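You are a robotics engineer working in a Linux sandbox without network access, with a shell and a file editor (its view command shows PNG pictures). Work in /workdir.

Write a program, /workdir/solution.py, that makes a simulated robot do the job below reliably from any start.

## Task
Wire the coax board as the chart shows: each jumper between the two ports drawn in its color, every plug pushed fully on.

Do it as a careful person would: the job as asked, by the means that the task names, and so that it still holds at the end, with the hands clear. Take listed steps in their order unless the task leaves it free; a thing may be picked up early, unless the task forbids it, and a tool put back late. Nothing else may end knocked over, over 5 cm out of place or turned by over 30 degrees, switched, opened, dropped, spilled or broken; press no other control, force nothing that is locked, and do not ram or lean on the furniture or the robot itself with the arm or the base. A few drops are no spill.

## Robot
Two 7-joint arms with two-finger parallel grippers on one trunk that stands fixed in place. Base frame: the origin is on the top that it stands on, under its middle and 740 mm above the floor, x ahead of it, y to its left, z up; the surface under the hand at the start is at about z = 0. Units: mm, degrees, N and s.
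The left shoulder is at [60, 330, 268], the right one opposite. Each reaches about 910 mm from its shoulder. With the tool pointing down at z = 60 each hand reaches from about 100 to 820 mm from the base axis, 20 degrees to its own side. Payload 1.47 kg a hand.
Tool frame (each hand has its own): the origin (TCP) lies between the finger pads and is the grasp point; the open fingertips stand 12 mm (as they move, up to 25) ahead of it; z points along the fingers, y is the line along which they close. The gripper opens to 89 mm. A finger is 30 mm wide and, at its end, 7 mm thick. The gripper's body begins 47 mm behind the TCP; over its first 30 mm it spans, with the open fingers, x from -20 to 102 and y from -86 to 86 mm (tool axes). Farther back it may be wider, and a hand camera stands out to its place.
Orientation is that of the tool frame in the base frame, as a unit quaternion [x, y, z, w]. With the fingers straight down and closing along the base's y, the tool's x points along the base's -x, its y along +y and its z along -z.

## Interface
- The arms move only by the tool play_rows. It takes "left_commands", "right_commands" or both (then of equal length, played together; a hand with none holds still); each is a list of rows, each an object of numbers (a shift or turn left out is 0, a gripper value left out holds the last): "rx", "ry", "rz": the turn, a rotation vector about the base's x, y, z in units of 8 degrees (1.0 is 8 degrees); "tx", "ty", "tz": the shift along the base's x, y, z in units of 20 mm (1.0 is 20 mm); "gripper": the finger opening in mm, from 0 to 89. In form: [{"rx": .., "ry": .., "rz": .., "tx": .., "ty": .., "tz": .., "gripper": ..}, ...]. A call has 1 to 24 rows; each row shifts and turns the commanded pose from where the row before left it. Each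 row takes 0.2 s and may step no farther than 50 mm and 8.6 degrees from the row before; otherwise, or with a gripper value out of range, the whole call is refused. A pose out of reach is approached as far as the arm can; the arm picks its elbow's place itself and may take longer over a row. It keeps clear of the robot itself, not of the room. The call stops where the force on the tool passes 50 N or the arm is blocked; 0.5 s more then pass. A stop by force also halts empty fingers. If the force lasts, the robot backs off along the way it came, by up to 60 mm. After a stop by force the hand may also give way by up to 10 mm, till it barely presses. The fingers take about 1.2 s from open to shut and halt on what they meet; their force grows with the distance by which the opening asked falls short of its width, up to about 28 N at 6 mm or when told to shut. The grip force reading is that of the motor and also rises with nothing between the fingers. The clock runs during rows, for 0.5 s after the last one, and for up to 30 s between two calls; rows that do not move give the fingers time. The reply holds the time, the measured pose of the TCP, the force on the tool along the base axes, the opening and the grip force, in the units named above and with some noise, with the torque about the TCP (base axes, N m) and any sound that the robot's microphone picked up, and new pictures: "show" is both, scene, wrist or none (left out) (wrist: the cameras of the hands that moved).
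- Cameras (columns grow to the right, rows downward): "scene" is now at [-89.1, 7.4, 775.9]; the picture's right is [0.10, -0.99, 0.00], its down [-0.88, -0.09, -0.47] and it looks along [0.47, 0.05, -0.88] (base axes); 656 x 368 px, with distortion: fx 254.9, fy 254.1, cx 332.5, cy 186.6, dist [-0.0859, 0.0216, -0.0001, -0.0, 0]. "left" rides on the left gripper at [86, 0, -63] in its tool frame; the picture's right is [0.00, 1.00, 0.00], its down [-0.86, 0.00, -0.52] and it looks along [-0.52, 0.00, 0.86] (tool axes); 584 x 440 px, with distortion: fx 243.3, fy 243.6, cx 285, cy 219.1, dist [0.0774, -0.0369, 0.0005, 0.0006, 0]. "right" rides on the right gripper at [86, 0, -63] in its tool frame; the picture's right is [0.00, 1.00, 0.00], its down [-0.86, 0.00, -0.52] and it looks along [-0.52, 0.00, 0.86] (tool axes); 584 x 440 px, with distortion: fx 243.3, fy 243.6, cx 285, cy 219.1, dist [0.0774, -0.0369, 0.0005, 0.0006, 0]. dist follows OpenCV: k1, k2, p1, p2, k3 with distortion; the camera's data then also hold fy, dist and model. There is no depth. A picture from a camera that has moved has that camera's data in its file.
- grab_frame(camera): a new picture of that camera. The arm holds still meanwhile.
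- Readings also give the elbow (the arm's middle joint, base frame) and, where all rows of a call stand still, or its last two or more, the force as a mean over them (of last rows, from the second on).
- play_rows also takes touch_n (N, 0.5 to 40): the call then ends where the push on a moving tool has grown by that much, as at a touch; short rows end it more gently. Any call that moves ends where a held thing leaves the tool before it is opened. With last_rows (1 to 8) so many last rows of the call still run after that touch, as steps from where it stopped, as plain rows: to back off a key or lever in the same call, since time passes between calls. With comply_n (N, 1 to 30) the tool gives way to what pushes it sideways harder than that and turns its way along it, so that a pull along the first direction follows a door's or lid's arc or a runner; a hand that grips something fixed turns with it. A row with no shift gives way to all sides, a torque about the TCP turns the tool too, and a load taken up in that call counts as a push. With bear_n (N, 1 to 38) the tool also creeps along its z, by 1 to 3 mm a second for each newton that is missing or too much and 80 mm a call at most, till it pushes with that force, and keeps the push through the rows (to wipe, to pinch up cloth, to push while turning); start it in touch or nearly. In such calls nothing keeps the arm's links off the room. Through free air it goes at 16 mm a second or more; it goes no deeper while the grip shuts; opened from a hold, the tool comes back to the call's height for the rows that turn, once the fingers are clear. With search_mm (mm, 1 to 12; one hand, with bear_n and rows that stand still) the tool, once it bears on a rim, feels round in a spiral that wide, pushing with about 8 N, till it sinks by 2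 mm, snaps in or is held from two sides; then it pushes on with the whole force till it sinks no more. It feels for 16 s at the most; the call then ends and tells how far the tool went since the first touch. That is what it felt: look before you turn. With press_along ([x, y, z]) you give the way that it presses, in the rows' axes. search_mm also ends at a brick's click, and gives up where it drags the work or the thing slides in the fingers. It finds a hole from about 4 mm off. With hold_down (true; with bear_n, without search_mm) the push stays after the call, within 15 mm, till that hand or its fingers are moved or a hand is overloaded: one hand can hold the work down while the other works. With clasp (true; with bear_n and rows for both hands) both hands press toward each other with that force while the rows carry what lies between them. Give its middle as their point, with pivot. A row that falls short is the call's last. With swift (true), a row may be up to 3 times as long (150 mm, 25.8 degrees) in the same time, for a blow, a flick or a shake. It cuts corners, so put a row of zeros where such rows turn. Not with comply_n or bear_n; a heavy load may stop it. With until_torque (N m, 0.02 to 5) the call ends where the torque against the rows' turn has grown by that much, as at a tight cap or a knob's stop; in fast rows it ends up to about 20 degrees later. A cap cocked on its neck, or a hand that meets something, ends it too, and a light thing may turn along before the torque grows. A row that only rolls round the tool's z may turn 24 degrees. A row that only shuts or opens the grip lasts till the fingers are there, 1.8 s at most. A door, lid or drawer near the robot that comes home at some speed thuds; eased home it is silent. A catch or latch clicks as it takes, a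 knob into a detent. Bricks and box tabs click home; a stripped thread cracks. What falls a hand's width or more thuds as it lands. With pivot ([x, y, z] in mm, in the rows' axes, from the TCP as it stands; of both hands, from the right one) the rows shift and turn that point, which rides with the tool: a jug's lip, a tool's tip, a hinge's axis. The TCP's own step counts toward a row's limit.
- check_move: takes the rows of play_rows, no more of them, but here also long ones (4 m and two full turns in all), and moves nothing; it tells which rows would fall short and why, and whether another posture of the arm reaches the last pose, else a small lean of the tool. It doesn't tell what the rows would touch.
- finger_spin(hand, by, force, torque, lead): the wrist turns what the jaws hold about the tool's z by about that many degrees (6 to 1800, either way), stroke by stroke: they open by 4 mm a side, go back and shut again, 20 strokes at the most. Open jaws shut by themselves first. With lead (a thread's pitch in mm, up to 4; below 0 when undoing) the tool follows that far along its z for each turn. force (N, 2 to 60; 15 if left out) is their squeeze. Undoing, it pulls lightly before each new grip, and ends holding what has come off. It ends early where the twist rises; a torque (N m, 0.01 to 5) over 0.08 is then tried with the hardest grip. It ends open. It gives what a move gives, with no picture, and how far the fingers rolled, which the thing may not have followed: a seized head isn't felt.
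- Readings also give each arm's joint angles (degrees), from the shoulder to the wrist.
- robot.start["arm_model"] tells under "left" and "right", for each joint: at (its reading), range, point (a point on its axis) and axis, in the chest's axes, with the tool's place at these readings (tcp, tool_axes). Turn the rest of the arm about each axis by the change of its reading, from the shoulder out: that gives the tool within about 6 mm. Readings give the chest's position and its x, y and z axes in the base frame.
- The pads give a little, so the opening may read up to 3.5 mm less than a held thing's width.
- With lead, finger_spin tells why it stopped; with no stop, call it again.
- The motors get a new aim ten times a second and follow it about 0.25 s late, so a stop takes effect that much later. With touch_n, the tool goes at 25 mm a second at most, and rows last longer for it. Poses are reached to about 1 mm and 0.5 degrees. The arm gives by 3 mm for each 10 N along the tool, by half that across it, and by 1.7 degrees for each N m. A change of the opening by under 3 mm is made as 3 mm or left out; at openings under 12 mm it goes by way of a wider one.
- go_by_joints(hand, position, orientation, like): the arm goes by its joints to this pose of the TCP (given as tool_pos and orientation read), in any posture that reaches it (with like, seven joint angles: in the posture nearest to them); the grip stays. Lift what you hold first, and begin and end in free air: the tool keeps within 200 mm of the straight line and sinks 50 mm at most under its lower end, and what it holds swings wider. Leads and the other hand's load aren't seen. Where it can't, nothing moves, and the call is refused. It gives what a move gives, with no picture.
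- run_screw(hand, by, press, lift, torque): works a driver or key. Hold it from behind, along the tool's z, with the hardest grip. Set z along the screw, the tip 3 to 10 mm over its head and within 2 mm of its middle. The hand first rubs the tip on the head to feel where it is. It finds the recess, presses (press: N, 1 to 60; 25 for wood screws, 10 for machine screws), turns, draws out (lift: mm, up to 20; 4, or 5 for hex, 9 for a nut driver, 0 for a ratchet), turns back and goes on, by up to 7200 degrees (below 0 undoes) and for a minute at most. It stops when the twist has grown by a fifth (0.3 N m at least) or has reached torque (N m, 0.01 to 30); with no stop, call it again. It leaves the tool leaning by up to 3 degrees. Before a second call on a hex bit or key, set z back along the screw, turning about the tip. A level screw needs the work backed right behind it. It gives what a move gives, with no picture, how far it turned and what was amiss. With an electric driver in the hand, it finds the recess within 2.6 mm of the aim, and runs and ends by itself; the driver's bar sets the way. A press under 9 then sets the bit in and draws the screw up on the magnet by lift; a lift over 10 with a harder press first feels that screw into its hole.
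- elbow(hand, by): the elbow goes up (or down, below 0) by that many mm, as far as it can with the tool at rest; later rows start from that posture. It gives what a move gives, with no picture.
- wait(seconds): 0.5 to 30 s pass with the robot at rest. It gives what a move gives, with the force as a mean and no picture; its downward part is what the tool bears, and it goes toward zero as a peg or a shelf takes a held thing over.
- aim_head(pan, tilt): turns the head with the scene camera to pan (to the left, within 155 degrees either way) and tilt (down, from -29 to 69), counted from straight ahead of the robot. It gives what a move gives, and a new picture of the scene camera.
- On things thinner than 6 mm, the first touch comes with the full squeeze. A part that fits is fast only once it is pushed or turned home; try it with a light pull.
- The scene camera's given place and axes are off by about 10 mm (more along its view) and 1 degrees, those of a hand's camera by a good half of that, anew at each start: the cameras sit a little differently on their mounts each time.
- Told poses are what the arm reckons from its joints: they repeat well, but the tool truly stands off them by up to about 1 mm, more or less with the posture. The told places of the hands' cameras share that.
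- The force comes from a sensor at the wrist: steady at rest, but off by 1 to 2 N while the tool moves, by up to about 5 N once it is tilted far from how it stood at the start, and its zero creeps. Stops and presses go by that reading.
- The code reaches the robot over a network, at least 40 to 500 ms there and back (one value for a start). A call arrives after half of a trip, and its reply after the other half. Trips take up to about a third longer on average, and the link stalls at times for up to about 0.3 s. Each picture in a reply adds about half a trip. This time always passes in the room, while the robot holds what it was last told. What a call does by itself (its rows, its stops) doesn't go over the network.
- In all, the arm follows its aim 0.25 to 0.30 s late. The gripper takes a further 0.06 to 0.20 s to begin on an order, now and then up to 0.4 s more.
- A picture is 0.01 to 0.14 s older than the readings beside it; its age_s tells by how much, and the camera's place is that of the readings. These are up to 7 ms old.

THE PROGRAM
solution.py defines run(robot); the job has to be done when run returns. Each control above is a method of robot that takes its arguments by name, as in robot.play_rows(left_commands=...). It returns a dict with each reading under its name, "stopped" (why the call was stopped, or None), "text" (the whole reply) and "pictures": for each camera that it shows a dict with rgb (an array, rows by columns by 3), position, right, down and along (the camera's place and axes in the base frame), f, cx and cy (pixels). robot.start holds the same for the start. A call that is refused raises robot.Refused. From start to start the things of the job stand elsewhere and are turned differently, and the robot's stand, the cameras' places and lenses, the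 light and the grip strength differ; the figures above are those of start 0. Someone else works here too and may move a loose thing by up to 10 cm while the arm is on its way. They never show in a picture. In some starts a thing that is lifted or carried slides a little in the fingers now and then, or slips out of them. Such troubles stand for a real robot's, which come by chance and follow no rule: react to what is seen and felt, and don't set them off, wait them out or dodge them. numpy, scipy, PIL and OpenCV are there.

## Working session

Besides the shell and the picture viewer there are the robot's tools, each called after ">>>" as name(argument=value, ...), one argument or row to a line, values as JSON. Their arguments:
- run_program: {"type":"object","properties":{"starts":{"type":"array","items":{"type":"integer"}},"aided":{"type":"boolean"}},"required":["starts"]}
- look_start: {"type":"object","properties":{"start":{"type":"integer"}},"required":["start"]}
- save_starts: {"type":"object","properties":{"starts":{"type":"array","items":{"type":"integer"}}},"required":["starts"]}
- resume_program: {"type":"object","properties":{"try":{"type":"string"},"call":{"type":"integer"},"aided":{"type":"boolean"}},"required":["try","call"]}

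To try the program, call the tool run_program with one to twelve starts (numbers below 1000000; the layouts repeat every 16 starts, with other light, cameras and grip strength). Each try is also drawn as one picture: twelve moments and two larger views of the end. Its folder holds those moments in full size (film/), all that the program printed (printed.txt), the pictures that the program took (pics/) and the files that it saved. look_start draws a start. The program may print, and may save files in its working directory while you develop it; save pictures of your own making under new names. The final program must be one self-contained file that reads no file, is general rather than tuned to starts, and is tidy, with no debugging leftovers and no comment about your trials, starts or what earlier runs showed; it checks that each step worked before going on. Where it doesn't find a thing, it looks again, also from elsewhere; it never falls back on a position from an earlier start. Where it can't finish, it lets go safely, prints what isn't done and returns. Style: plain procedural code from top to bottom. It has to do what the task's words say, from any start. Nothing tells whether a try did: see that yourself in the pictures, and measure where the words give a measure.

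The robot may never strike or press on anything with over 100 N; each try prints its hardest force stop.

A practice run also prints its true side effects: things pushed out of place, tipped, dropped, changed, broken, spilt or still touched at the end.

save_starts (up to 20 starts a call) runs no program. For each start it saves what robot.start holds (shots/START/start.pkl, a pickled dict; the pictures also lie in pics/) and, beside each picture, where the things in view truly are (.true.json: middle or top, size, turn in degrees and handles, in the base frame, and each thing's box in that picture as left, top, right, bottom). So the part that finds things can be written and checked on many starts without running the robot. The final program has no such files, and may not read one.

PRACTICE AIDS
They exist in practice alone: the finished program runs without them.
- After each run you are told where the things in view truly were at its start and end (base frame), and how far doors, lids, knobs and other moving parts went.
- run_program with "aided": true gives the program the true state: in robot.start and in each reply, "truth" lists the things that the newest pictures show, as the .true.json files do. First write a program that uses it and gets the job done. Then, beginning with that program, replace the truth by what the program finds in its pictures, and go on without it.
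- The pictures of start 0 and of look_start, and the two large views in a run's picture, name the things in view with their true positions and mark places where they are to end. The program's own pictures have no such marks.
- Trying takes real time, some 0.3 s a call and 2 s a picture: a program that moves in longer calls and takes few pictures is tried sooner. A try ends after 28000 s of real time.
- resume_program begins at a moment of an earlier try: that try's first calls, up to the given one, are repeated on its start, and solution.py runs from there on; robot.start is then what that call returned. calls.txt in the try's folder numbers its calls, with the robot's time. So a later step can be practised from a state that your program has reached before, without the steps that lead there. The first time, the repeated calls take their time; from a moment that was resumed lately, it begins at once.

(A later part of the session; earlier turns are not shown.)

```bash
cd /workdir; cat src/c_see.py src/d_plug.py
```

```text
# ---------------------------------------------------------------- pictures

def view_of(picture, fix=np.zeros(6)):
    """A picture with its camera's place and axes, corrected by a shift and a turn on the mount."""
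    u, _, v = np.linalg.svd(np.column_stack([picture['right'], picture['down'], picture['along']]))
    return SimpleNamespace(picture=picture, rgb=picture['rgb'], f=picture['f'], place=picture['position'] + u @ v @ fix[:3],
                           axes=u @ v @ Rotation.from_rotvec(fix[3:]).as_matrix())


def look(hand):
    view = view_of(bot.robot.grab_frame(camera=hand)['pictures'][hand], bot.fix[hand])
    view.white = bot.white[hand]
    return view


def project(view, points):
    seen, lens = (np.asarray(points, float) - view.place) @ view.axes, view.picture
    x, y = (seen[..., k] / np.maximum(seen[..., 2], 1e-3) for k in (0, 1))
    k1, k2, p1, p2, k3 = lens['dist']
    s = np.minimum(x * x + y * y, 3)
    gain = 1 + s * (k1 + s * (k2 + s * k3))
    return np.stack([lens['f'] * (x * gain + 2 * p1 * x * y + p2 * (s + 2 * x * x)) + lens['cx'],
                     lens['fy'] * (y * gain + p1 * (s + 2 * y * y) + 2 * p2 * x * y) + lens['cy']], -1)


def rays(view, pixels):
    lens = view.picture
    matrix = np.array([[lens['f'], 0, lens['cx']], [0, lens['fy'], lens['cy']], [0, 0, 1.]])
    flat = cv2.undistortPoints(np.reshape(pixels, (-1, 1, 2)).astype(float), matrix, np.array(lens['dist'], float))
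    return unit(np.c_[flat[:, 0], np.ones(len(flat))] @ view.axes.T)


def sample(view, image, points, how=cv2.INTER_LINEAR):
    """The image's values at a grid of points in the room; not a number outside the picture."""
    pixels = project(view, points).clip(-9, 9999).astype(np.float32)
    return cv2.remap(image, pixels[..., 0], pixels[..., 1], how, borderValue=(np.nan,) * 4)


def grid(origin, down, across, rows, columns):
    return origin + np.arange(rows)[:, None, None] * np.asarray(down) + np.arange(columns)[:, None] * np.asarray(across)


def blurred(image, sigma):
    return cv2.GaussianBlur(np.asarray(image, np.float32), (0, 0), sigma)


def peak(scores):
    return np.unravel_index(scores.argmax(), scores.shape)


def view_pose(target, distance, yaw, tilt, above=8):
    """The pose from which the hand camera shows a target so many degrees above the picture's middle."""
    angle = np.radians(31 - above)
    return pose_with(CAMERA + distance * np.array([-np.sin(angle), 0, np.cos(angle)]), target, (yaw, tilt, 0))


def look_at(hand, target, distances, yaws, tilts):
    """Takes a picture of a place from the handiest of these distances and angles; the first ones are liked best."""
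    reach(hand, [(.01 * abs(distance - distances[0]) + .03 * abs(tilt - tilts[0]), [view_pose(target, distance, yaw, tilt)])
                 for distance in distances for yaw in yaws for tilt in tilts], 89)
    return look(hand)


# ---------------------------------------------------------------- the board and the chart

def match_board(view):
    """How well and where the pattern of the four devices shows in a picture."""
    x, y = np.meshgrid(np.arange(-116, 117, 4), np.arange(-196, 197, 4), indexing='ij')
    neutral, bright = np.zeros((2, *x.shape), np.float32)
    for x0, x1, y0, y1, brightness in DEVICES:
        inside = (x > x0) & (x < x1) & (y > y0) & (y < y1)
        neutral[inside], bright[inside] = 1, brightness - .55
    logs = np.log(blurred(view.rgb, 1) + 8)
    features, best = np.dstack([logs[..., 2] - logs[..., 0], logs.mean(2)]), (-9, None)
    for yaw in np.arange(-75, 76, 2.5):
        axes = about_z(yaw)
        corner = [350, 150, DEVICE_TOP] - axes @ [500, 600, 0]
        top = sample(view, features, grid(corner, 4 * axes[:, 0], 4 * axes[:, 1], 250, 300))
        shown = np.isfinite(top[..., :1])
        top = np.where(shown, top, np.median(features[::8, ::8], (0, 1)))
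        score = (cv2.matchTemplate(top[..., 0], neutral, cv2.TM_CCOEFF_NORMED)
                 + cv2.matchTemplate(top[..., 1], bright, cv2.TM_CCOEFF_NORMED) / 2)
        score[cv2.matchTemplate(shown.astype(np.float32), np.ones_like(bright), cv2.TM_CCORR) < .7 * bright.size] = -1
        i, j = peak(score)
        if score[i, j] > best[0]:
            best = score[i, j], np.r_[(corner + axes @ [4 * i + 116, 4 * j + 196, 0])[:2], yaw]
    return best


def port_pixel(view, top, search):
    """The pixel of the dark dot on a bare port that is within so many mm of where it is expected."""
    step, sight = .25, top - view.place
    if sight[2] > -.45 * length(sight) or length(sight) > 300:
        return None
    n = int((search + 8) / step)
    area = grid(top - [n * step, n * step, 0], (step, 0, 0), (0, step, 0), 2 * n + 1, 2 * n + 1)
    patch = sample(view, view.rgb.astype(np.float32), area, cv2.INTER_CUBIC).clip(0)
    if not np.isfinite(patch).all():
        return None
    near = grid(np.array([-8, -8]), (step, 0), (0, step), 65, 65)
    foot = 9 * sight[:2] / sight[2]
    along = (near @ foot / (foot @ foot + 1e-9)).clip(0, 1)
    blur = .7 * length(sight) / view.f / step
    brass = blurred((length(near - along[..., None] * foot) < 4.75) & (length(near) > 3.4), blur)
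    score = cv2.matchTemplate(np.log((patch[..., 0] + 8) / (patch[..., 2] + 8)), brass, cv2.TM_CCOEFF_NORMED)
    i, j = peak(score)
    light, middle = patch[..., 0] + patch[..., 1], np.s_[i + 26:i + 39, j + 26:j + 39]
    dot = (blurred(light, 1.3 * blur + 2) - blurred(light, 2))[middle] / light[middle].mean()
    a, b = peak(dot)
    if score[i, j] < .55 or dot[a, b] < .006 or {a, b} & {0, 12}:
        return None
    fine = [(low - high) / (2 * (low - 2 * mid + high)) for low, mid, high in (dot[a - 1:a + 2, b], dot[a, b - 1:b + 2])]
    return project(view, area[i + 26 + a, j + 26 + b] + step * np.r_[fine, 0])


def fit_camera(pictures, guess):
    """The board's place and the camera's offset on its mount, from the ports in some pictures."""
    def errors(values):
        views = [view_of(picture, values[3:]) for picture in pictures]
        tops = on_board(PORTS, values[:3])
        return np.array([project(views[k], tops[port]) - pixel for k, port, pixel in dots]).reshape(-1, 2)

    for search in (16, 5, 3):
        dots = [(k, port, port_pixel(view_of(picture, guess[3:]), top, search))
                for k, picture in enumerate(pictures) for port, top in enumerate(on_board(PORTS, guess[:3]))]
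        dots = [dot for dot in dots if dot[2] is not None]
        guess = least_squares(lambda values: np.r_[errors(values).ravel(), values[3:6] / 30, values[6:] / .04], guess,
                              loss='soft_l1', f_scale=.5, x_scale='jac', max_nfev=40).x
    agreeing = [dot[0] for dot, error in zip(dots, length(errors(guess))) if error < .8]
    return guess, np.bincount(np.array(agreeing, int), minlength=len(pictures))


def white_of(views):
    """The tint that the white top of the room outlets has in a camera."""
    top = on_board(grid(np.array([32, -170, DEVICE_TOP]), (4, 0, 0), (0, 4, 0), 15, 55))
    seen = np.concatenate([sample(view, view.rgb.astype(np.float32), top).reshape(-1, 3) for view in views])
    return np.median(tint_of(seen[seen.sum(1) > np.nanmedian(seen.sum(1))]), 0)


def chart_frame(chart):
    """The middle of the sheet's lower edge, and its axes: to the right, up, and out of its face."""
    lean = np.radians(CHART_LEAN)
    sheet = np.array([[0, np.sin(lean), -np.cos(lean)], [-1, 0, 0], [0, np.cos(lean), np.sin(lean)]])
    return np.array([*chart[:2], 0]), about_z(chart[2]) @ sheet


def sheet_picture(view, chart, image, step, half_width=210):
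    """The chart seen from straight ahead; its rows run upward from its lower edge."""
    foot, axes = chart_frame(chart)
    return sample(view, image, grid(foot - half_width * axes[:, 0], step * axes[:, 1], step * axes[:, 0],
                                    int(304 / step) + 1, int(2 * half_width / step) + 1))


def match_chart(view):
    """How well and where the chart's fields show in a picture."""
    grey = np.log(blurred(view.rgb.mean(2), 1) + 8)
    up, across = np.meshgrid(np.arange(0, 305, 4), np.arange(-200, 201, 4), indexing='ij')
    pattern = np.ones(up.shape, np.float32)
    for left, right, low, high in CHART_FIELDS:
        pattern -= np.clip(np.minimum.reduce([across - left, right - across, up - low, high - up]) / 4 + .5, 0, 1)
    pattern = pattern - blurred(pattern, 8)

    def tried(middle, yaw, half_width):
        sheet = sheet_picture(view, (*middle[:2], yaw), grey, 4, half_width)
        shown = np.nan_to_num(sheet) > np.percentile(np.nan_to_num(sheet), 85) - 1.3
        sheet = np.where(shown, sheet, 0)
        detail = blurred(sheet, 1) / (blurred(shown, 1) + 1e-3) - blurred(sheet, 8) / (blurred(shown, 8) + 1e-3)
        score = cv2.matchTemplate(np.where(shown, detail.clip(-.15, .15), 0), pattern, cv2.TM_CCOEFF_NORMED)[0]
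        return score.max(), *(middle[:2] - about_z(yaw)[:2, 1] * (4 * score.argmax() + 200 - half_width)), yaw

    best = max(tried(on_board([ahead, 0, 0]), bot.board[2] + turn, 520)
               for ahead in range(120, 360, 10) for turn in range(-28, 29, 4))
    for _ in range(2):
        best = max(tried(best[1:3] + about_z(best[3])[:2, :2] @ [ahead, aside], best[3] + turn, 212)
                   for ahead in range(-6, 7, 2) for aside in (0, 2) for turn in (-2, -1, 0, 1, 2))
    return best[0], np.array(best[1:])


def tint_of(rgb):
    logs = np.log(np.asarray(rgb, np.float32) + 4)
    return np.stack([logs[..., 0] - logs[..., 1], logs[..., 2] - logs[..., 1]], -1)


def read_chart(view, chart):
    """The two ports of each colour, or None where the reading makes no sense."""
    sheet = np.log(np.nan_to_num(sheet_picture(view, chart, view.rgb.astype(np.float32), 1)) + 4)
    distance = length(grid(np.array([-15, -15]), (1, 0), (0, 1), 31, 31))
    dot, ring = distance < 6, (distance > 11) & (distance < 15)
    contrast = length(cv2.filter2D(sheet, -1, dot / dot.sum() - ring / ring.sum()))
    layouts = [np.round((CHART_PORTS - [0, 160]) * scale + [210 + across, 160 + up]).astype(int)
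               for scale in np.arange(.94, 1.07, .01) for across in range(-9, 10) for up in range(-7, 8)]
    marked = {}
    for port, (across, up) in enumerate(max(layouts, key=lambda layout: contrast[layout[:, 1], layout[:, 0]].sum())):
        patch = sheet[up - 15:up + 16, across - 15:across + 16]
        change = np.median(patch[distance < 4.5], 0) - np.median(patch[ring], 0)
        tint = change[[0, 2]] - change[1]
        if length(tint) > .25:
            colour = max((name for name in TINTS if name != 'white'), key=lambda name: unit(TINTS[name]) @ tint)
            marked.setdefault(colour, []).append(port)
        elif change.mean() > .1:
            marked.setdefault('white', []).append(port)
    return marked if len(marked) == len(TINTS) and all(len(ports) == 2 for ports in marked.values()) else None


# ---------------------------------------------------------------- plugs

def likeness(view, colour):
    """How much each pixel looks like a jumper of that colour, from 0 to 1."""
    rgb = blurred(view.rgb, .6)
    tint, light = tint_of(rgb) - view.white, rgb.mean(2)
    if colour == 'white':
        wood = length(tint - (.17, -.25)) < .12
        usual = np.median(light[wood]) if wood.any() else np.median(light)
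        neutral = ((.27 - length(tint)) / .12).clip(0, 1) * ((light / usual - .4) / .25).clip(0, 1)
        brightest = cv2.dilate(blurred(light * neutral, 1.5), np.ones((15, 15)))
        like = neutral * ((light / (brightest + 1) - .55) / .25).clip(0, 1)
    else:
        tint, wanted = tint - (.08, -.12), np.subtract(TINTS[colour], (.08, -.12))
        turn = np.abs(wrap(np.degrees(np.arctan2(tint[..., 1], tint[..., 0])) - bearing(wanted)))
        least, fan = {'orange': (.3, 27), 'red': (.2, 29)}.get(colour, (.15, 50))
        like = (((length(tint) - least) / (.75 * length(wanted) - least)).clip(0, 1) * ((fan - turn) / 10).clip(0, 1)
                * (rgb.max(2) / 25).clip(0, 1))
    return like.astype(np.float32)


def blobs(view, like, distance):
    """The lines of sight to patches that have the size of a plug's boot at that distance."""
    size = 4.5 * view.f / distance
    response = blurred(like, size) - blurred(like, 2.5 * size)
    tops = (response == cv2.dilate(response, np.ones((2 * int(size) + 3,) * 2))) & (response > .16)
    pixels = np.argwhere(tops)[np.argsort(-response[tops])][:40, ::-1]
    return rays(view, pixels) if len(pixels) else np.zeros((0, 3))


def plug_match(view, like, mouths, axes):
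    """How well plugs with these mouths and axes (from mouth to cable) fit the picture."""
    groups = ([(s, w) for s in (14.5, 18, 23, 28) for w in (-5, 0, 5)] + [(32, -3), (32, 3), (35, 0)],
              [(s, 0) for s in (40, 43, 46, 49, 52)],
              [(s, w) for s in (13, 18, 23, 28) for w in (-10.5, 10.5)] + [(35, -8), (35, 8)],
              [(s, w) for s in (41, 43, 47, 52) for w in (-5.5, 5.5)],
              [(s, w) for s in (-3, 3, 7) for w in (-5.5, 5.5)])
    across = unit(np.cross(axes, mouths - view.place))
    boot, cable, beside, behind, ahead = (
        np.nan_to_num(sample(view, like, mouths[:, None] + s * axes[:, None] + w * across[:, None])).mean(1)
        for s, w in (np.array(group, float).T[..., None] for group in groups))
    return .7 * boot + .3 * cable - .7 * beside - .6 * behind - .35 * ahead


def outline(view, plug):
    """Points on a plug's outline as a camera sees it, with their outward normals and weights."""
    sight = unit(view.place - plug.mouth - 20 * plug.axis)
    facing = unit(sight - sight @ plug.axis * plug.axis)
    across = np.cross(plug.axis, facing)
    s = np.tile(np.r_[13.5:29:1.5, 32:37:1.5, 41:49:1.5], 2)[:, None]
    side = np.repeat([-1, 1], len(s) // 2)[:, None]
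    slope = np.where((s > 30) & (s < 38), -.49, 0)
    lift = (slope * (plug.axis @ sight) / (facing @ sight)).clip(-.9, .9)
    outward = side * np.sqrt(1 - lift ** 2) * across + lift * facing
    angle = np.radians(np.arange(40, 141, 12.5))[:, None]
    rim = np.cos(angle) * across + np.sin(angle) * facing
    rim_normal = np.cross(np.cross(plug.axis, rim), sight)
    points = plug.mouth + np.r_[s * plug.axis + np.interp(s, *PROFILE) * outward, SLEEVE * plug.axis + 7.4 * rim]
    normals = np.r_[outward - slope * plug.axis, -rim_normal * np.sign(rim_normal @ plug.axis)[:, None]]
    lines = unit(points - view.place)
    return points, unit(normals - lines * (normals * lines).sum(1)[:, None]), np.r_[np.where(s[:, 0] > 38, .5, 1), np.ones(len(rim))]


def edges(view, like, points, normals, search):
    """How far out along each normal the plug's edge is, and how plainly it shows."""
    steps = np.arange(-search - .5, search + .6, .25)
    line = points[:, None] + steps[:, None] * normals[:, None]
    inside = np.nan_to_num(sample(view, like, line, cv2.INTER_CUBIC))
    plain = (inside[:, :len(steps) // 2].max(1) - inside[:, len(steps) // 2:].min(1)).clip(0, 1)
    if search < 2:
        rgb = np.nan_to_num(sample(view, view.rgb.astype(np.float32), line, cv2.INTER_CUBIC))
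        inside = (rgb * (rgb[:, :3].mean(1) - rgb[:, -3:].mean(1))[:, None]).sum(2)
    fall = (inside[:, :-4] - inside[:, 4:]).clip(0)
    fall = (fall - .7 * fall.max(1, keepdims=True)).clip(0) + 1e-9
    return fall @ steps[2:-2] / fall.sum(1), plain


def fit_plug(views, likes, guess, holds=(), searches=(3.5, 2.5, 1.75, 1.75, 1.75)):
    """Moves a plug till its outline lies on the edges in the pictures.

    holds are (direction, place along the axis, weight): the plug is to stay there as guessed.
    """
    plug = SimpleNamespace(mouth=guess.mouth, axis=guess.axis)
    for search in searches:
        rows, offsets, weights = [], [], []
        for k, (view, like) in enumerate(zip(views, likes)):
            points, normals, weight = outline(view, plug)
            offset, plain = edges(view, like, points, normals, search)
            fatter = np.outer(np.ones(len(points)), np.arange(len(views)) == k)
            rows.append(np.c_[normals, np.cross(points - plug.mouth, normals), fatter])
            offsets.append(offset)
            weights.append(weight * plain)
        rows, offsets, weights = map(np.concatenate, (rows, offsets, weights))
        prior, wanted = list(np.diag([.01] * 3 + [.3] * 3 + [.7] * len(views))), [0] * (6 + len(views))
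        for direction, s, weight in holds:
            prior.append(weight * np.r_[direction, np.cross(s * plug.axis, direction), np.zeros(len(views))])
            wanted.append(weight * (guess.mouth + s * guess.axis - plug.mouth - s * plug.axis) @ direction)
        errors = offsets
        for spread_mm in (2, .8, .4, .3):
            trust = weights / np.hypot(1, errors / spread_mm)
            change = np.linalg.lstsq(np.r_[rows * trust[:, None], prior], np.r_[offsets * trust, wanted], rcond=None)[0]
            errors = offsets - rows @ change
        plug.mouth, plug.axis = plug.mouth + change[:3], unit(plug.axis + np.cross(change[3:6], plug.axis))
    plug.middle = plug.mouth + 19 * plug.axis
    plug.fit = np.mean((weights > .15) & (np.abs(errors) < .6))
    plug.match = min(plug_match(view, like, plug.mouth[None], plug.axis[None])[0] for view, like in zip(views, likes))
    return plug


def best_guess(views, likes, middle, axes):
    """The plug, among these axes, that best explains a blob."""
    mouths = (middle - np.arange(12, 29, 2)[:, None, None] * axes).reshape(-1, 3)
    axes = np.tile(axes, (9, 1))
    match = np.mean([plug_match(view, like, mouths, axes) for view, like in zip(views, likes)], 0)
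    return SimpleNamespace(mouth=mouths[match.argmax()], axis=axes[match.argmax()], match=match.max())


def plainest(plugs):
    """The plugs that fit well, the plainest first, and each only once."""
    kept = []
    for plug in sorted(plugs, key=lambda plug: -plug.match - plug.fit):
        if plug.match > .35 and plug.fit > .6 and all(length(plug.middle - other.middle) > 12 for other in kept):
            kept.append(plug)
    return kept


def behind_chart(view, place):
    foot, axes = chart_frame(bot.chart)
    eye, point = (view.place - foot) @ axes, (place - foot) @ axes
    across, up, _ = eye + (point - eye) * eye[2] / (eye[2] - point[2])
    return eye[2] * point[2] < 0 and abs(across) < 215 and -5 < up < 315


def lying_plugs(view, colour):
    """The plugs of a colour that one picture shows, taken to lie on the table; the plainest first."""
    like, found = likeness(view, colour), []
    flat = np.array([about_z(yaw)[0] for yaw in range(0, 360, 10)])
    for line in blobs(view, like, view.place[2] * 1.15):
        middle = view.place + line * (7.4 - view.place[2]) / min(line[2], -1e-3)
        if line[2] > -.45 or behind_chart(view, middle):
            continue
        guess = best_guess([view], [like], middle, flat)
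        if guess.match > .25:
            found.append(fit_plug([view], [like], guess, holds=((UP, 0, 9), (UP, 30, 9))))
    return plainest(found)


def plugs_in(views, colour, near, within):
    """The plugs of a colour that two or more pictures show about a place; the plainest first."""
    likes, found = [likeness(view, colour) for view in views], []
    first, second = (blobs(views[k], likes[k], length(near - views[k].place)) for k in (0, -1))
    k = np.arange(300) + .5
    axes = np.c_[np.sin(np.arccos(1 - k / 150))[:, None] * np.c_[np.cos(2.4 * k), np.sin(2.4 * k)], 1 - k / 150]
    for a in first:
        for b in second:
            s, t = np.linalg.lstsq(np.c_[a, -b], views[-1].place - views[0].place, rcond=None)[0]
            ends = views[0].place + s * a, views[-1].place + t * b
            if min(s, t) > 60 and length(ends[0] - ends[1]) < 7 and length(ends[0] - near) < within:
                guess = best_guess(views, likes, (ends[0] + ends[1]) / 2, axes)
                if guess.match > .25:
                    found.append(fit_plug(views, likes, guess))
    return plainest(found)


def cable_above(views, likes, plug):
    """Points along the cable that rises from a hanging plug; beyond the pictures it is taken to straighten."""
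    points, way = [plug.mouth + 42 * plug.axis], plug.axis
    for _ in range(14):
        ahead = points[-1] + 12 * way
        area = grid(ahead - [8, 8, 0], (.5, 0, 0), (0, .5, 0), 33, 33)
        score = blurred(np.nan_to_num(np.prod([sample(view, like, area) for view, like in zip(views, likes)], 0)), 3)
        best = peak(score * (1 - length(area - ahead) / 25))
        way = unit(unit(area[best] - points[-1]) + .5 * way) if score[best] > .1 else unit(way + .25 * UP)
        points.append(area[best] if score[best] > .1 else ahead)
    return np.array(points)
```

```bash
cd /workdir; cat src/f_survey.py src/g_pick.py src/z_run.py
```

```text
# ---------------------------------------------------------------- getting to know the room

def park(hand):
    """Takes a hand out of the way, high up on its own side."""
    base = bot.arms[hand].points[0] * [1, 1, 0]
    headings = (60, 75, 45) if hand == 'left' else (-20, -45, 20)
    places = [base + about_z(heading) @ [330, 0, 420] for heading in headings]
    if length(pose_of(hand)[:3] - places).min() > 15:
        reach(hand, [(cost, [np.r_[place, bearing(place - base) + turn, 0, 0]])
                     for place, cost in zip(places, (0, 0, 15)) for turn in (-100, -50, 0, 50, 100)])
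    raise_elbow(hand)


def withdraw(hand):
    """Opens a hand and, if it is low, draws it back from whatever is between its fingers."""
    bot.held[hand] = None
    if bot.now[hand + '_width'] < 25:
        grip(hand, 28)
    now = pose_of(hand)
    if now[2] < 140:
        options = [(cost, [backed(now, back), shifted(backed(now, back), rise * UP)])
                   for cost, back, rise in ((0, 70, 60), (8, 40, 85), (16, 15, 105))]
        travel(plan({hand: options}, free=(1,))[1], 20)


def find_board():
    """Places the board to within a few mm, from a picture that a hand takes from over it."""
    score, rough = max((match_board(view_of(p)) for p in bot.now['pictures'].values()), key=lambda match: match[0])
    for hand in HANDS:
        move(hand, np.r_[pose_of(hand)[:2], 420, pose_of(hand)[3:]], speed=45)
    park('left')
    for target in ([rough[:2]] if score > .6 else []) + [(350, 150), (300, 300), (350, 0)]:
        for distance in (400, 480):
            try:
                score, board = match_board(look_at('right', np.r_[target, 30], (distance,), range(0, 360, 20), (-20, -5)))
            except Trouble:
                continue
            note('board', score, rough, board); tag('board')
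            if score > .85:
                bot.board = board
                return
    raise Trouble('the board is not to be seen')


def find_chart():
    """Places the chart. Returns the two ports of each colour, and the picture that shows them."""
    from_head = match_chart(view_of(bot.robot.start['pictures']['scene']))[1]
    aim = np.r_[on_board([180, 0, 0])[:2], bot.board[2]]
    for distance, turn, tilt in ((350, 0, 25), (350, 0, 25), (300, 0, 30), (330, 25, 15), (330, -25, 15), (430, 0, 10)):
        foot, axes = chart_frame(aim)
        yaws = bearing(axes[:, 2]) + turn + np.array([0, -12, 12])
        try:
            view = look_at('right', foot + 170 * axes[:, 1], (distance, distance - 40), yaws, (tilt, tilt - 15))
        except Trouble:
            aim = from_head
            continue
        score, chart = match_chart(view)
        wiring = read_chart(view, chart)
        note('chart', score, chart, wiring)
        if wiring:
            bot.chart = chart
            return wiring, view.picture
        aim = chart if score > .3 else from_head
    raise Trouble('the chart cannot be read')


def calibrate(hand):
    """Finds how a hand's camera sits on its mount, and where this hand has the ports."""
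    pictures, yaws = [], []
    for count, (aside, distance, tilt) in enumerate(((100, 180, -5), (0, 175, 15), (-100, 175, 5), (-80, 160, -20),
                                                     (90, 150, -20), (-100, 150, -10), (0, 200, 0))):
        free = [yaw for yaw in range(0, 360, 15) if all(abs(wrap(yaw - used)) > 75 for used in yaws[-2:])]
        try:
            view = look_at(hand, on_board([0, aside, 50]), (distance, distance + 30), free, (tilt, tilt + 15))
        except Trouble:
            continue
        pictures.append(view.picture)
        yaws.append(pose_of(hand)[3])
        if len(pictures) >= 3:
            values, agreeing = fit_camera(pictures, np.r_[bot.board, np.zeros(6)])
            if (agreeing >= 4).sum() >= 3:
                bot.board, bot.boards[hand], bot.fix[hand] = values[:3], values[:3], values[3:]
                bot.white[hand] = white_of([view_of(picture, values[3:]) for picture in pictures])
                return
    raise Trouble('the ports are not to be seen')


# ---------------------------------------------------------------- picking a jumper up

def may_lie_at(place):
    """Rules out the robot's own feet, the floor behind them, and the plugs on the board."""
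    taken = [*on_board(PORTS[list(bot.plugged)]), *(arm.points[0] for arm in bot.arms.values())]
    return place[0] > -60 and length(np.array(taken)[:, :2] - place[:2]).min() > 45


def search_table(colour):
    """Looks over the table till a plug of the colour shows; yields its place."""
    spots = [('right', -40, -330), ('left', 0, 330), ('left', 0, 0), ('left', -130, 300), ('right', -120, -230),
             ('left', 140, 330), ('right', 120, -330), ('left', 0, 540), ('right', 0, -480)]
    if bot.side.get(colour) == 'left':
        spots.insert(0, spots.pop(1))
    doubtful = []
    for hand, x, y in spots:
        park(OTHER[hand])
        try:
            view = look_at(hand, on_board([x, y, 0]), (420, 360), range(0, 360, 30), (-15, 0))
        except Trouble:
            continue
        tag('survey ' + colour)
        seen = {name: [plug for plug in lying_plugs(view, name) if may_lie_at(plug.middle)] for name in TINTS}
        for name, plugs in seen.items():
            if plugs and plugs[0].match > .68:
                bot.side[name] = 'left' if in_board(plugs[0].middle)[1] > 0 else 'right'
        doubtful += [plug for plug in seen[colour] if plug.match <= .68]
        yield from (plug.middle for plug in seen[colour] if plug.match > .68)
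    yield from (plug.middle for plug in plainest(doubtful)[:4])


def look_twice(hand, target):
    """Two close pictures of a place, taken a step apart."""
    options = []
    for distance, tilt in ((200, -10), (200, 10), (230, 30), (230, -35), (290, -10)):
        for yaw in range(0, 360, 30):
            pose, step = view_pose(target, distance, yaw, tilt), 40 * toward(yaw + 90)
            options.append((.03 * abs(tilt + 10) + .04 * (distance - 200), [shifted(pose, step), shifted(pose, -step)]))
    second = options[reach(hand, options, 89)][1][1]
    first = look(hand)
    tag('close')
    move(hand, second, speed=40)
    return [first, look(hand)]


def table_grasp(plug, along, yaw, tilt):
    """The pose in which the finger ends straddle a lying plug so far from its mouth, just clear of what it lies on."""
    sine, cosine = np.sin(np.radians(tilt)), np.cos(np.radians(tilt))
    depth = 25 * cosine + 15.5 * abs(sine) - 6
    line = depth * np.array([sine, 0, cosine]) + np.arange(-45, 45)[:, None] * [cosine, 0, -sine]
    between = line[(np.abs(line[:, 0]) < 15.5) & (line[:, 2] < 25)].mean(0)
    return pose_with(between, plug.middle + (along - 19) * plug.axis * [1, 1, 0], (yaw, tilt, 0))


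def finger_room(view, plug, along):
    """How much of the jumpers lies under the fingers at best, and the sideways shift of the hand for that."""
    aside, across = unit(np.cross(plug.axis, UP)), np.arange(-28, 29)
    area = grid(plug.middle + (along - 35) * plug.axis - 28 * aside - 2 * UP, 2 * plug.axis, aside, 17, len(across))
    filled = np.max([np.nan_to_num(sample(view, likeness(view, name), area)) for name in TINTS], 0).mean(0)
    play_mm = int(13.5 - np.interp(along, *PROFILE))
    under, shift = min((filled[np.abs(np.abs(across - shift) - 15.5) < 4].mean() + .01 * abs(shift), shift)
                       for shift in range(-play_mm, play_mm + 1))
    return under, shift * aside


def note_held(hand, plug, ready, along=18):
    """Remembers how a plug sits in a hand, and whether it can be pushed on like that."""
    pose = pose_of(hand)
    flat = axes_of(pose) * [1, 0, 1]
    bot.held[hand] = SimpleNamespace(mouth=(plug.mouth - pose[:3]) @ flat, axis=unit(plug.axis @ flat), along=along, ready=ready, port=None)


def holds(hand, along=None):
    """Whether the fingers stand as far apart as a jumper is thick at the place where they took it."""
    thickness = 2 * np.interp(along or bot.held[hand].along, *PROFILE)
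    return abs(bot.now[hand + '_width'] - thickness + .3) < 3


def pick_at(hand, colour, place):
    """Takes a lying plug of the colour near a place; after two misses, by its cable. Tells whether that worked."""
    for _ in range(5):
        views = look_twice(hand, place)
        tag('close ' + colour)
        plugs = [plug for plug in plugs_in(views, colour, place, 190)
                 if plug.match > .55 and abs(plug.axis[2]) < .7 and may_lie_at(plug.middle)]
        note('close', colour, [(p.middle, p.axis, round(p.match, 2), round(p.fit, 2)) for p in plugs])
        if not plugs:
            return False
        options, choices = [], []
        for plug in plugs:
            misses = sum(length(plug.middle - missed) < 10 for missed in bot.missed)
            along = 60 if misses % 3 == 2 else 18
            cost = 50 * finger_room(views[1], plug, along)[0] + .02 * length(plug.middle - place) + 6 * misses
            for yaw in (bearing(plug.axis), bearing(-plug.axis)):
                for tilt in (0, 20, -20, 35, -35, 48, -48):
                    grasp = table_grasp(plug, along, yaw, tilt)
                    options.append((cost + .08 * abs(tilt), [backed(grasp, 75), grasp, backed(grasp, 50)]))
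                    choices.append((plug, along, yaw, tilt))
        plug, along, yaw, tilt = choices[reach(hand, options, 24)]
        view = look(hand)
        tag('pregrasp')
        again = fit_plug([view], [likeness(view, colour)], plug, holds=((UP, 0, 3), (UP, 30, 3)))
        note('pregrasp', along, yaw, tilt, again.middle - plug.middle, again.match, again.fit, finger_room(view, again, along))
        place = plug.middle
        bot.missed.append(place)
        if again.match < .4 or length(again.middle - place) > 5:
            continue
        grasp = shifted(table_grasp(again, along, yaw, tilt), finger_room(view, again, along)[1])
        move(hand, backed(grasp, 20))
        play({hand: rows_through(hand, [backed(grasp, back) for back in (15, 10, 6, 3, 0)])}, touch_n=10)
        short = pose_of(hand)[2] - grasp[2]
        if bot.now['stopped']:
            move(hand, backed(pose_of(hand), 1))
        if short < 3.5:
            grip(hand, 0)
            note('picked', short, bot.now[hand + '_width'], bot.now[hand + '_finger_force'])
            if holds(hand, along):
                note_held(hand, again, False, along)
                return True
            grip(hand, 26)
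        move(hand, backed(grasp, 75))
    return False


def pick_up(colour):
    """Gets one plug of a lying jumper into a hand."""
    for place in search_table(colour):
        for hand in sorted(HANDS, key=lambda hand: length(place - bot.arms[hand].points[0])):
            try:
                park(OTHER[hand])
                if pick_at(hand, colour, place):
                    return
                break
            except Trouble:
                note('pick', hand, _tb.format_exc()[-60:])
                withdraw(hand)
    raise Trouble('the jumper was not found or could not be taken')


# ---------------------------------------------------------------- the job

def survey():
    """Finds the board, reads the chart, and measures the ports with each hand's camera."""
    find_board()
    bot.wiring, picture = find_chart()
    for hand in ('right', 'left'):
        calibrate(hand)
        note('cal', bot.board, bot.fix[hand][:3], np.degrees(bot.fix[hand][3:]))
        park(hand)
    bot.chart = match_chart(view_of(picture, bot.fix['right']))[1]


def attempt(name, step, tries):
    """Runs a step till it gets through, so many times at most. Tells whether it did."""
    for bot.attempt in range(tries):
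        try:
            step()
            return True
        except (Trouble, bot.robot.Refused) as trouble:
            note('TROUBLE', name, trouble, [f.name for f in _tb.extract_tb(trouble.__traceback__)][1:])
            print(name + ':', trouble)
    return False


def wire_jumper(colour):
    """Wires one jumper. Where that fails a few times, it is laid down, to be taken afresh."""
    def go_on():
        if is_wired(colour):
            return free_hands()
        spot = free_spot()
        regroup(colour, spot)
        wire(colour, spot)

    def give_up():
        if not is_wired(colour):
            spot = free_spot()
            regroup(colour, spot)
            lay_down(spot)
        free_hands()

    for _ in range(3):
        if attempt(colour + ' jumper', go_on, 4):
            return
        if not attempt('laying the ' + colour + ' jumper down', give_up, 3):
            bot.held = dict.fromkeys(HANDS)


def run(robot):
    bot.robot, bot.now, bot.head = robot, robot.start, robot.start['pictures']['scene']['position']
    bot.arms = {hand: build_arm(robot.start, hand) for hand in HANDS}
    bot.fix, bot.white = {hand: np.zeros(6) for hand in HANDS}, {hand: np.zeros(2) for hand in HANDS}
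    bot.board, bot.boards, bot.chart, bot.wiring = None, {}, None, {}
    bot.held, bot.plugged = dict.fromkeys(HANDS), {}
    bot.loose, bot.side, bot.missed, bot.random = [], {}, [], np.random.default_rng(0)
    if not attempt('looking round', survey, 3):
        print('Not done: no jumper is wired.')
        return
    colours = sorted(bot.wiring, key=lambda colour: -PORTS[min(bot.wiring[colour]), 1])
    for _ in range(2):
        for colour in colours:
            if not is_wired(colour):
                wire_jumper(colour)
        for port in bare_ports():
            bot.plugged.pop(port, None)
        if all(map(is_wired, colours)):
            break
    attempt('clearing the hands', free_hands, 3)
    missing = [colour for colour in colours if not is_wired(colour)]
    print('Not done: ' + ', '.join(missing) if missing else 'All jumpers are wired as the chart shows.')
```

```bash
cd /workdir; cat src/h_hand.py src/i_push.py; cat dev/tail.py dev/build.sh
```

```text
# ---------------------------------------------------------------- from hand to hand

def free_spot():
    """A place over bare table between the arms, where a plug can hang with room for a hand."""
    spots = on_board(grid(np.array([-100, -500, 45]), (10, 0, 0), (0, 10, 0), 25, 22).reshape(-1, 3))
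    clear = room_gaps(spots, 0)
    left, right = (length(spots[:, :2] - bot.arms[hand].points[0, :2]) for hand in HANDS)
    best = np.argmax(clear.clip(0, 160) - (left - 540).clip(0) - (325 - right).clip(0) - .1 * left)
    spot = np.r_[spots[best, :2], 70 + (150 - clear[best]).clip(0) / 2]
    return spot + min(bot.attempt, 3) * bot.random.uniform((-15, -15, 0), (15, 15, 10))


def own_side(hand):
    """The bearing from the free spot on which a hand keeps out of the other's way."""
    return 80 if hand == 'left' else -80


def hang_offset(hand, angles):
    """Where the free plug hangs from the tool's origin, when a hand holds the other end."""
    axes, held = axes_of([0, 0, 0, *angles]), bot.held[hand]
    axis = axes @ held.axis
    outward = unit(axes[:, 0] * [1, 1, 0]) * np.sign(held.axis[0])
    return axes @ held.mouth + held.along * axis + (96 - 36 * abs(axis[2])) * outward - (356 - 71 * axis[2] - held.along) * UP


def holder_poses(hand, spot):
    """Costs and poses from which the free plug hangs at the spot, with the holding hand leaning to its own side."""
    flipped = bot.held[hand].axis[0] > 0
    for tilt in (25, 8):
        for turn in (0, -25, 25, -50, 50):
            angles = own_side(hand) + turn + 180 * flipped, -tilt if flipped else tilt, 0
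            yield .06 * abs(turn) + .1 * (25 - tilt), np.r_[spot - hang_offset(hand, angles), angles]


def carry_to_spot(hand, spot):
    """Lifts the jumper clear of everything and lets it hang over the spot."""
    now, options = pose_of(hand), []
    for cost, goal in holder_poses(hand, spot):
        for radius in (0, 260, 340):
            first, middle, last = round_base(hand, (now, goal), 470, radius)
            options.append((cost, [backed(now, 50), np.r_[first[:2], max(now[2], 200), now[3], now[4] / 2, 0],
                                   np.r_[first, now[3], 0, 0], np.r_[middle, now[3], 0, 0], np.r_[last, goal[3:]], goal]))
    travel(plan({hand: options}, hanging=(3, 5), free=(1, 2, 3))[1], 32)
    raise_elbow(hand)


def hang_views(hand, target, used):
    """Two pictures of a hanging plug, from the hand's own side and with the bare table behind it."""
    holder, options = OTHER[hand], []
    feet = np.array([arm.links[0][:, :3] for arm in bot.arms.values()]).reshape(-1, 3)
    for turn in range(-60, 61, 15):
        for arc, tilt in ((30, 30), (-30, 30), (20, 30), (-20, 30), (25, 15), (-25, 15)):
            yaws = own_side(hand) + turn + arc * np.linspace(-1, 1, 5)
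            sights = target - (np.array([toward(yaw) for yaw in yaws[[0, -1]]]) + .5 * UP)[:, None] * np.linspace(0, 2 * target[2], 12)[:, None]
            behind = np.minimum(room_gaps(sights, 0), ball_gaps(sights, 0, feet, np.array(70))).min(1)
            cost = (turn / 40) ** 2 - .1 * abs(arc) + 3 * (behind < 22).sum() + sum(6 * np.exp(-abs(yaws[2] - yaw) / 20) for yaw in used)
            options.append((cost, [view_pose(target, 240, yaw, tilt, tilt - 19) for yaw in yaws]))
    top = pose_of(holder)[:3]
    bot.loose = [(*(target + (top - target) * [k ** 3, k ** 3, k]), 18) for k in np.arange(0, .9, .08)]
    try:
        poses = options[reach(hand, options, 89)][1]
    finally:
        bot.loose = []
    bot.now = bot.robot.wait(seconds=2.5)
    if not holds(holder):
        raise Trouble('the jumper slipped from the hand')
    first = look(hand)
    tag('hang1')
    move(hand, *poses[1:], speed=40)
    return [first, look(hand)], poses[2][3]


def hold_pose(plug, yaw):
    """The pose in which a hand holds an upright plug for pushing it on."""
    lean = Rotation.align_vectors([plug.axis], [UP])[0].as_matrix()
    axes = lean @ axes_of([0, 0, 0, yaw, HOLD_TILT, 0])
    return pose_from(plug.mouth - axes @ HOLD_MOUTH, axes)


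def near_hanging(hand, plug, cable):
    """Brings the open hand near a hanging plug, from a side on which the cable is not in its way."""
    yaws, balls, options = own_side(hand) + np.arange(-105, 106, 15), hand_balls(46)[8:], []
    for yaw in yaws:
        grasp, now = hold_pose(plug, yaw), pose_of(hand)
        gap = ball_gaps((cable - grasp[:3]) @ axes_of(grasp), 0, balls[:, :3], balls[:, 3]).min()
        halfway = view_pose(plug.middle, 230, now[3] + wrap(yaw - now[3]) / 2, 30, 6)
        options.append((((yaw - own_side(hand)) / 45) ** 2 + 8 * np.exp(-gap / 6),
                        [halfway, shifted(grasp, 55 * toward(yaw) + 25 * UP), grasp, shifted(grasp, 40 * UP)]))
    index, corners = plan({hand: options}, 46, free=(0,))
    note('near', yaws[index[hand]], options[index[hand]][0])
    travel({hand: corners[hand][:3]}, 35, 46)
    return yaws[index[hand]]


def take_hanging(hand, colour):
    """Takes the plug that hangs from the other hand."""
    holder = OTHER[hand]
    target, used = pose_of(holder)[:3] + hang_offset(holder, pose_of(holder)[3:]), []
    for count in range(6):
        views, yaw = hang_views(hand, target, used)
        tag('hang2')
        used.append(yaw)
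        likes = [likeness(view, colour) for view in views]
        plugs = [plug for plug in plugs_in(views, colour, target, 150) if plug.axis[2] > 0]
        plugs.sort(key=lambda plug: plug.middle[2] < 25)
        note('hang', hand, target, pose_of(holder), [(p.middle, p.axis, round(p.match, 2), round(p.fit, 2)) for p in plugs])
        if not plugs:
            continue
        plug = plugs[0]
        if plug.mouth[2] < 18:
            move(holder, shifted(pose_of(holder), 30 * UP), speed=10)
            target = target + 30 * UP
            continue
        far, target = length(plug.middle - target) > 70, plug.middle
        if far:
            continue
        yaw = near_hanging(hand, plug, cable_above(views, likes, plug))
        view = look(hand)
        tag('hang3')
        again = fit_plug(views + [view], likes + [likeness(view, colour)], plug)
        note('hang3', again.middle - plug.middle, again.axis, again.match, again.fit)
        if again.fit < .68 - .03 * count or length(again.middle - plug.middle) > 2:
            continue
        grasp = hold_pose(again, yaw)
        move(hand, shifted(grasp, 25 * toward(yaw)), grasp, speed=12)
        grip(hand, 0)
        note('took', bot.now[hand + '_width'], bot.now[hand + '_finger_force'])
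        if holds(hand, 18):
            note_held(hand, again, True)
            look(hand); tag('held ' + colour)
            return
        grip(hand, 46)
        move(hand, shifted(grasp, 55 * toward(yaw) + 25 * UP))
    raise Trouble('the hanging plug could not be taken')


def let_hang(hand, spot):
    """The other hand rises, this one sinks and lets go: its plug then hangs over the spot."""
    keeper, flipped = OTHER[hand], bot.held[hand].axis[0] > 0
    risen = shifted(pose_of(keeper), 50 * UP * (pose_of(keeper)[2] < 200))
    options = {hand: [], keeper: [(cost, [risen, np.r_[spot + 90 * toward(top[3]) + 170 * UP, top[3:]], top, top])
                                  for cost, top in holder_poses(keeper, spot)]}
    for turn, tilt in ((0, 30), (-30, 30), (30, 30), (0, 15), (-45, 15), (45, 15)):
        away = own_side(hand) + turn
        angles = away + 180 * flipped, -tilt if flipped else tilt, 0
        end = np.r_[spot + 55 * toward(away) + 55 * UP, angles]
        options[hand].append((0, [pose_of(hand), np.r_[spot + 105 * toward(away) + 180 * UP, angles], end, shifted(end, 70 * toward(away))]))
    corners = plan(options, free=(0, 1))[1]
    travel({name: poses[:4] for name, poses in corners.items()}, 30)
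    if not holds(keeper):
        raise Trouble('the plug slipped from the hand')
    grip(hand, 60)
    bot.held[hand] = None
    move(hand, corners[hand][4], speed=20)
    raise_elbow(keeper)


def level_hands(spot):
    """Both hands, each with its plug, come to one height over the spot."""
    options = {}
    for hand in HANDS:
        now = pose_of(hand)
        risen = shifted(now, 50 * UP * (now[2] < 200))
        clear = np.r_[now[:2], 275, now[3], now[4] / 2, 0] if length(now[:2] - spot[:2]) > 150 else risen
        options[hand] = [(.03 * abs(turn) + .05 * (HOLD_TILT - tilt),
                          [risen, clear, np.r_[spot[:2] + 85 * toward(own_side(hand) + turn)[:2], 275, own_side(hand) + turn, tilt, 0]])
                         for turn in (0, -25, 25, -50, 50) for tilt in (HOLD_TILT, 20)]
    travel(plan(options, free=(1, 2))[1], 30)
    for hand in HANDS:
        raise_elbow(hand)


def lay_down(spot):
    """Lays the jumper that the hands hold on the table."""
    if all(bot.held.values()):
        let_hang('left', spot)
        park('left')
    for hand in HANDS:
        if bot.held[hand]:
            carry_to_spot(hand, spot)
            yaw = pose_of(hand)[3]
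            lows = [np.r_[spot[:2] + 110 * toward(way)[:2], 48, yaw + turn, 0, 0] for way in range(0, 360, 30) for turn in (0, -45, 45)]
            travel(plan({hand: [(0, [shifted(low, 120 * UP), low]) for low in lows]}, 28, free=(0,))[1], 20)
            withdraw(hand)


# ---------------------------------------------------------------- pushing the plugs on

def port_pose(hand, port, yaw, mouth_z, lean=0):
    """The pose in which a hand has its plug upright over a port, with the mouth at that height."""
    held = bot.held[hand]
    mouth, axis = (held.mouth, held.axis) if held else (HOLD_MOUTH, HOLD_AXIS)
    tilt = np.degrees(np.arctan2(-axis[0], -axis[2]))
    return pose_with(mouth, on_board([*PORTS[port, :2], mouth_z], bot.boards[hand]), (yaw, tilt - lean, 0))


def carry_to_ports(ports):
    """Both hands bring their plugs just over the two ports. Returns each hand's port."""
    choices, options = [(port, turn) for port in ports for turn in range(-135, 136, 15)], {hand: [] for hand in HANDS}
    for hand in HANDS:
        for port, turn in choices:
            yaw = own_side(hand) + turn
            over = port_pose(hand, port, yaw, 68)
            high = np.r_[over[:2] + 20 * toward(yaw)[:2], 275, over[3:]]
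            halfway = np.r_[(pose_of(hand)[:3] + high[:3]) / 2, own_side(hand) + turn / 2, 25, 0]
            options[hand].append((.02 * abs(turn), [halfway, high, over, port_pose(hand, port, yaw, SEATED_Z)]))
    index, corners = plan(options, 26, free=(0, 1))
    note('ports', corners['left'][-1], corners['right'][-1])
    travel({hand: poses[:3] for hand, poses in corners.items()}, 32)
    travel({hand: poses[2:4] for hand, poses in corners.items()}, 20)
    return {hand: choices[index[hand]][0] for hand in HANDS}


def press(hand, force, search):
    """Feels for the port in a spiral and pushes straight down. Tells whether the plug snapped home."""
    reply = play({hand: [{}] * 3}, bear_n=force, search_mm=search, press_along=[0, 0, -1])
    note('push', hand, force, search, pose_of(hand)[:3] + axes_of(pose_of(hand)) @ HOLD_MOUTH, pose_of(hand)[3:], bot.now[hand + '_width'], reply.get('heard'), reply['text'].split('first touch:')[-1][:19].strip())
    if 'snap' not in str(reply.get('heard')) or force > 30: look(hand); tag('pushed')
    return 'snap' in str(reply.get('heard'))


def press_collar(hand, port):
    """Presses a plug that stands part way on its port by its collar, where the fingers cannot slide."""
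    top, yaw = on_board([*PORTS[port, :2], SEATED_Z + 47], bot.boards[hand]), pose_of(hand)[3]
    grip(hand, 24)
    bot.held[hand], bot.plugged[port] = None, False
    move(hand, pose_with((0, 0, 25), top, (yaw, 25, 0)), speed=10)
    grip(hand, 6)
    return press(hand, 38, 1)


def push_on(hand, port):
    """Feels the held plug onto its port and pushes till it snaps home."""
    look(hand); tag('over')
    yaw, held = pose_of(hand)[3], bot.held[hand]
    for search, lean in ((5, 1), (9, 4)):
        if not holds(hand):
            raise Trouble('the plug slipped from the hand')
        above = port_pose(hand, port, yaw, 54, lean)
        move(hand, np.r_[pose_of(hand)[:2], above[2], pose_of(hand)[3:]], above, speed=8)
        held.port = port
        snapped = press(hand, FIRST_PUSH, search)
        part_way = not snapped and 8 < above[2] - pose_of(hand)[2] < 14
        if snapped or part_way and (FIRST_PUSH > 20 and press(hand, 38, 1) or press_collar(hand, port)):
            bot.plugged[port] = True
            return
        if part_way:
            break
    held.ready = False
    raise Trouble('the plug does not go on ' + PORT_NAMES[port])


def take_standing(port):
    """Takes a plug that stands on a port back into a free hand."""
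    for hand in sorted(HANDS, key=lambda hand: length(on_board(PORTS[port]) - bot.arms[hand].points[0])):
        if bot.held[hand] is None:
            grasps = [port_pose(hand, port, own_side(hand) + turn, SEATED_Z + 1) for turn in range(-135, 136, 15)]
            bot.plugged.pop(port)
            try:
                grasp = grasps[reach(hand, [(0, [shifted(backed(grasp, 60), 80 * UP), backed(grasp, 60), grasp]) for grasp in grasps], 28)]
            finally:
                bot.plugged[port] = False
            move(hand, backed(grasp, 60), grasp, speed=12)
            grip(hand, 0)
            if holds(hand, 18):
                bot.held[hand] = SimpleNamespace(mouth=HOLD_MOUTH, axis=HOLD_AXIS, along=18, ready=True, port=port)
            else:
                bot.plugged.pop(port)
                withdraw(hand)
                park(hand)
            return


def pull_off(hand):
    """Draws a held plug up off its port."""
    held = bot.held[hand]
    move(hand, shifted(pose_of(hand), 30 * UP), speed=4)
    if not holds(hand):
        raise Trouble('the plug does not come off ' + PORT_NAMES[held.port])
    bot.plugged.pop(held.port, None)
    held.port = None


def is_wired(colour):
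    return all(bot.plugged.get(port) for port in bot.wiring[colour])


def free_hands():
    """Takes the hands that have nothing in them out of the way."""
    empty = [hand for hand in HANDS if bot.held[hand] is None or not holds(hand)]
    for hand in empty:
        withdraw(hand)
    for hand in empty:
        park(hand)


def regroup(colour, spot):
    """After a mishap: takes a half-wired jumper off the board again."""
    free_hands()
    for port in bot.wiring[colour]:
        if port in bot.plugged and not any(held and held.port == port for held in bot.held.values()):
            take_standing(port)
    for hand in HANDS:
        if bot.held[hand] and bot.held[hand].port is not None:
            pull_off(hand)
    if all(bot.held.values()):
        level_hands(spot)


def wire(colour, spot):
    """Takes a jumper to its ports, going on from what the hands hold."""
    if not any(bot.held.values()):
        pick_up(colour)
    for hand in HANDS:
        if bot.held[hand] is None:
            carry_to_spot(OTHER[hand], spot)
            take_hanging(hand, colour)
    for hand in HANDS:
        if not bot.held[hand].ready:
            let_hang(hand, spot)
            take_hanging(hand, colour)
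    level_hands(spot)
    for hand, port in carry_to_ports(bot.wiring[colour]).items():
        push_on(hand, port)
    bot.held = dict.fromkeys(HANDS)
    free_hands()


def bare_ports():
    """The ports on which two looks from above show no plug."""
    counts = np.zeros(len(PORTS))
    for yaws in (range(30, 151, 20), range(-150, -29, 20)):
        for aside in (90, -100):
            try:
                view = look_at('left', on_board([0, aside, 50]), (240, 270), yaws, (-20, -5))
            except Trouble:
                continue
            tag('check')
            counts += [port_pixel(view, top, 2) is not None for top in on_board(PORTS, bot.boards['left'])]
    note('bare', counts)
    return np.flatnonzero(counts >= 2)




# ---- development harness
import pickle as _pk, time as _tm, traceback as _tb
np.set_printoptions(precision=2, suppress=True, linewidth=200)
LOG = dict(pics=[], notes=[], truth={}, calls=0, replies=[])
def note(*a):
    s = '[%d %.0fs] ' % (LOG['calls'], bot.now['time_s']) + ' '.join(str(x) for x in a)
    LOG['notes'].append(s); open('notes.txt', 'a').write(s + '\n')
def tag(s): LOG['pics'][-1]['tag'] = s
class _Spy:
    def __init__(self, robot): self._r = robot; self.start = robot.start; self.Refused = robot.Refused
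    def __getattr__(self, name):
        f = getattr(self._r, name)
        def g(**k):
            r = f(**k); LOG['calls'] += 1
            LOG['replies'].append((LOG['calls'], name, {a: b for a, b in k.items() if 'commands' not in a}, {a: b for a, b in r.items() if a != 'pictures'}))
            if r.get('stopped') or r.get('heard'): note(name, 'stopped:', r.get('stopped'), 'heard:', r.get('heard'))
            for c, p in (r.get('pictures') or {}).items():
                LOG['pics'].append(dict(p, cam=c, call=LOG['calls'], truth=r.get('truth'), tag='', now={a: b for a, b in bot.now.items() if a not in ('pictures', 'text', 'truth')},
                                        state={a: _pk.loads(_pk.dumps(getattr(bot, a, None))) for a in ('fix', 'board', 'boards', 'chart', 'plugged', 'wiring', 'white', 'held')}))
            for t in r.get('truth') or []: LOG['truth'][(t['name'], tuple(np.round(np.array(t['centre']) / 5)))] = t
            return r
        return g
_run = run
def run(robot):
    t = _tm.process_time()
    try: _run(_Spy(robot))
    except Exception: note(_tb.format_exc()); print('EXC', _tb.format_exc()[-300:])
    finally:
        LOG['start'] = {a: b for a, b in robot.start.items()}
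        note('cpu', round(_tm.process_time() - t)); _pk.dump(LOG, open('log.pkl', 'wb'))
cd /workdir; cat src/[a-z]_*.py > solution.py; [ "$1" = final ] || cat dev/tail.py >> solution.py; python3 -c "import ast;ast.parse(open('solution.py').read())"
```

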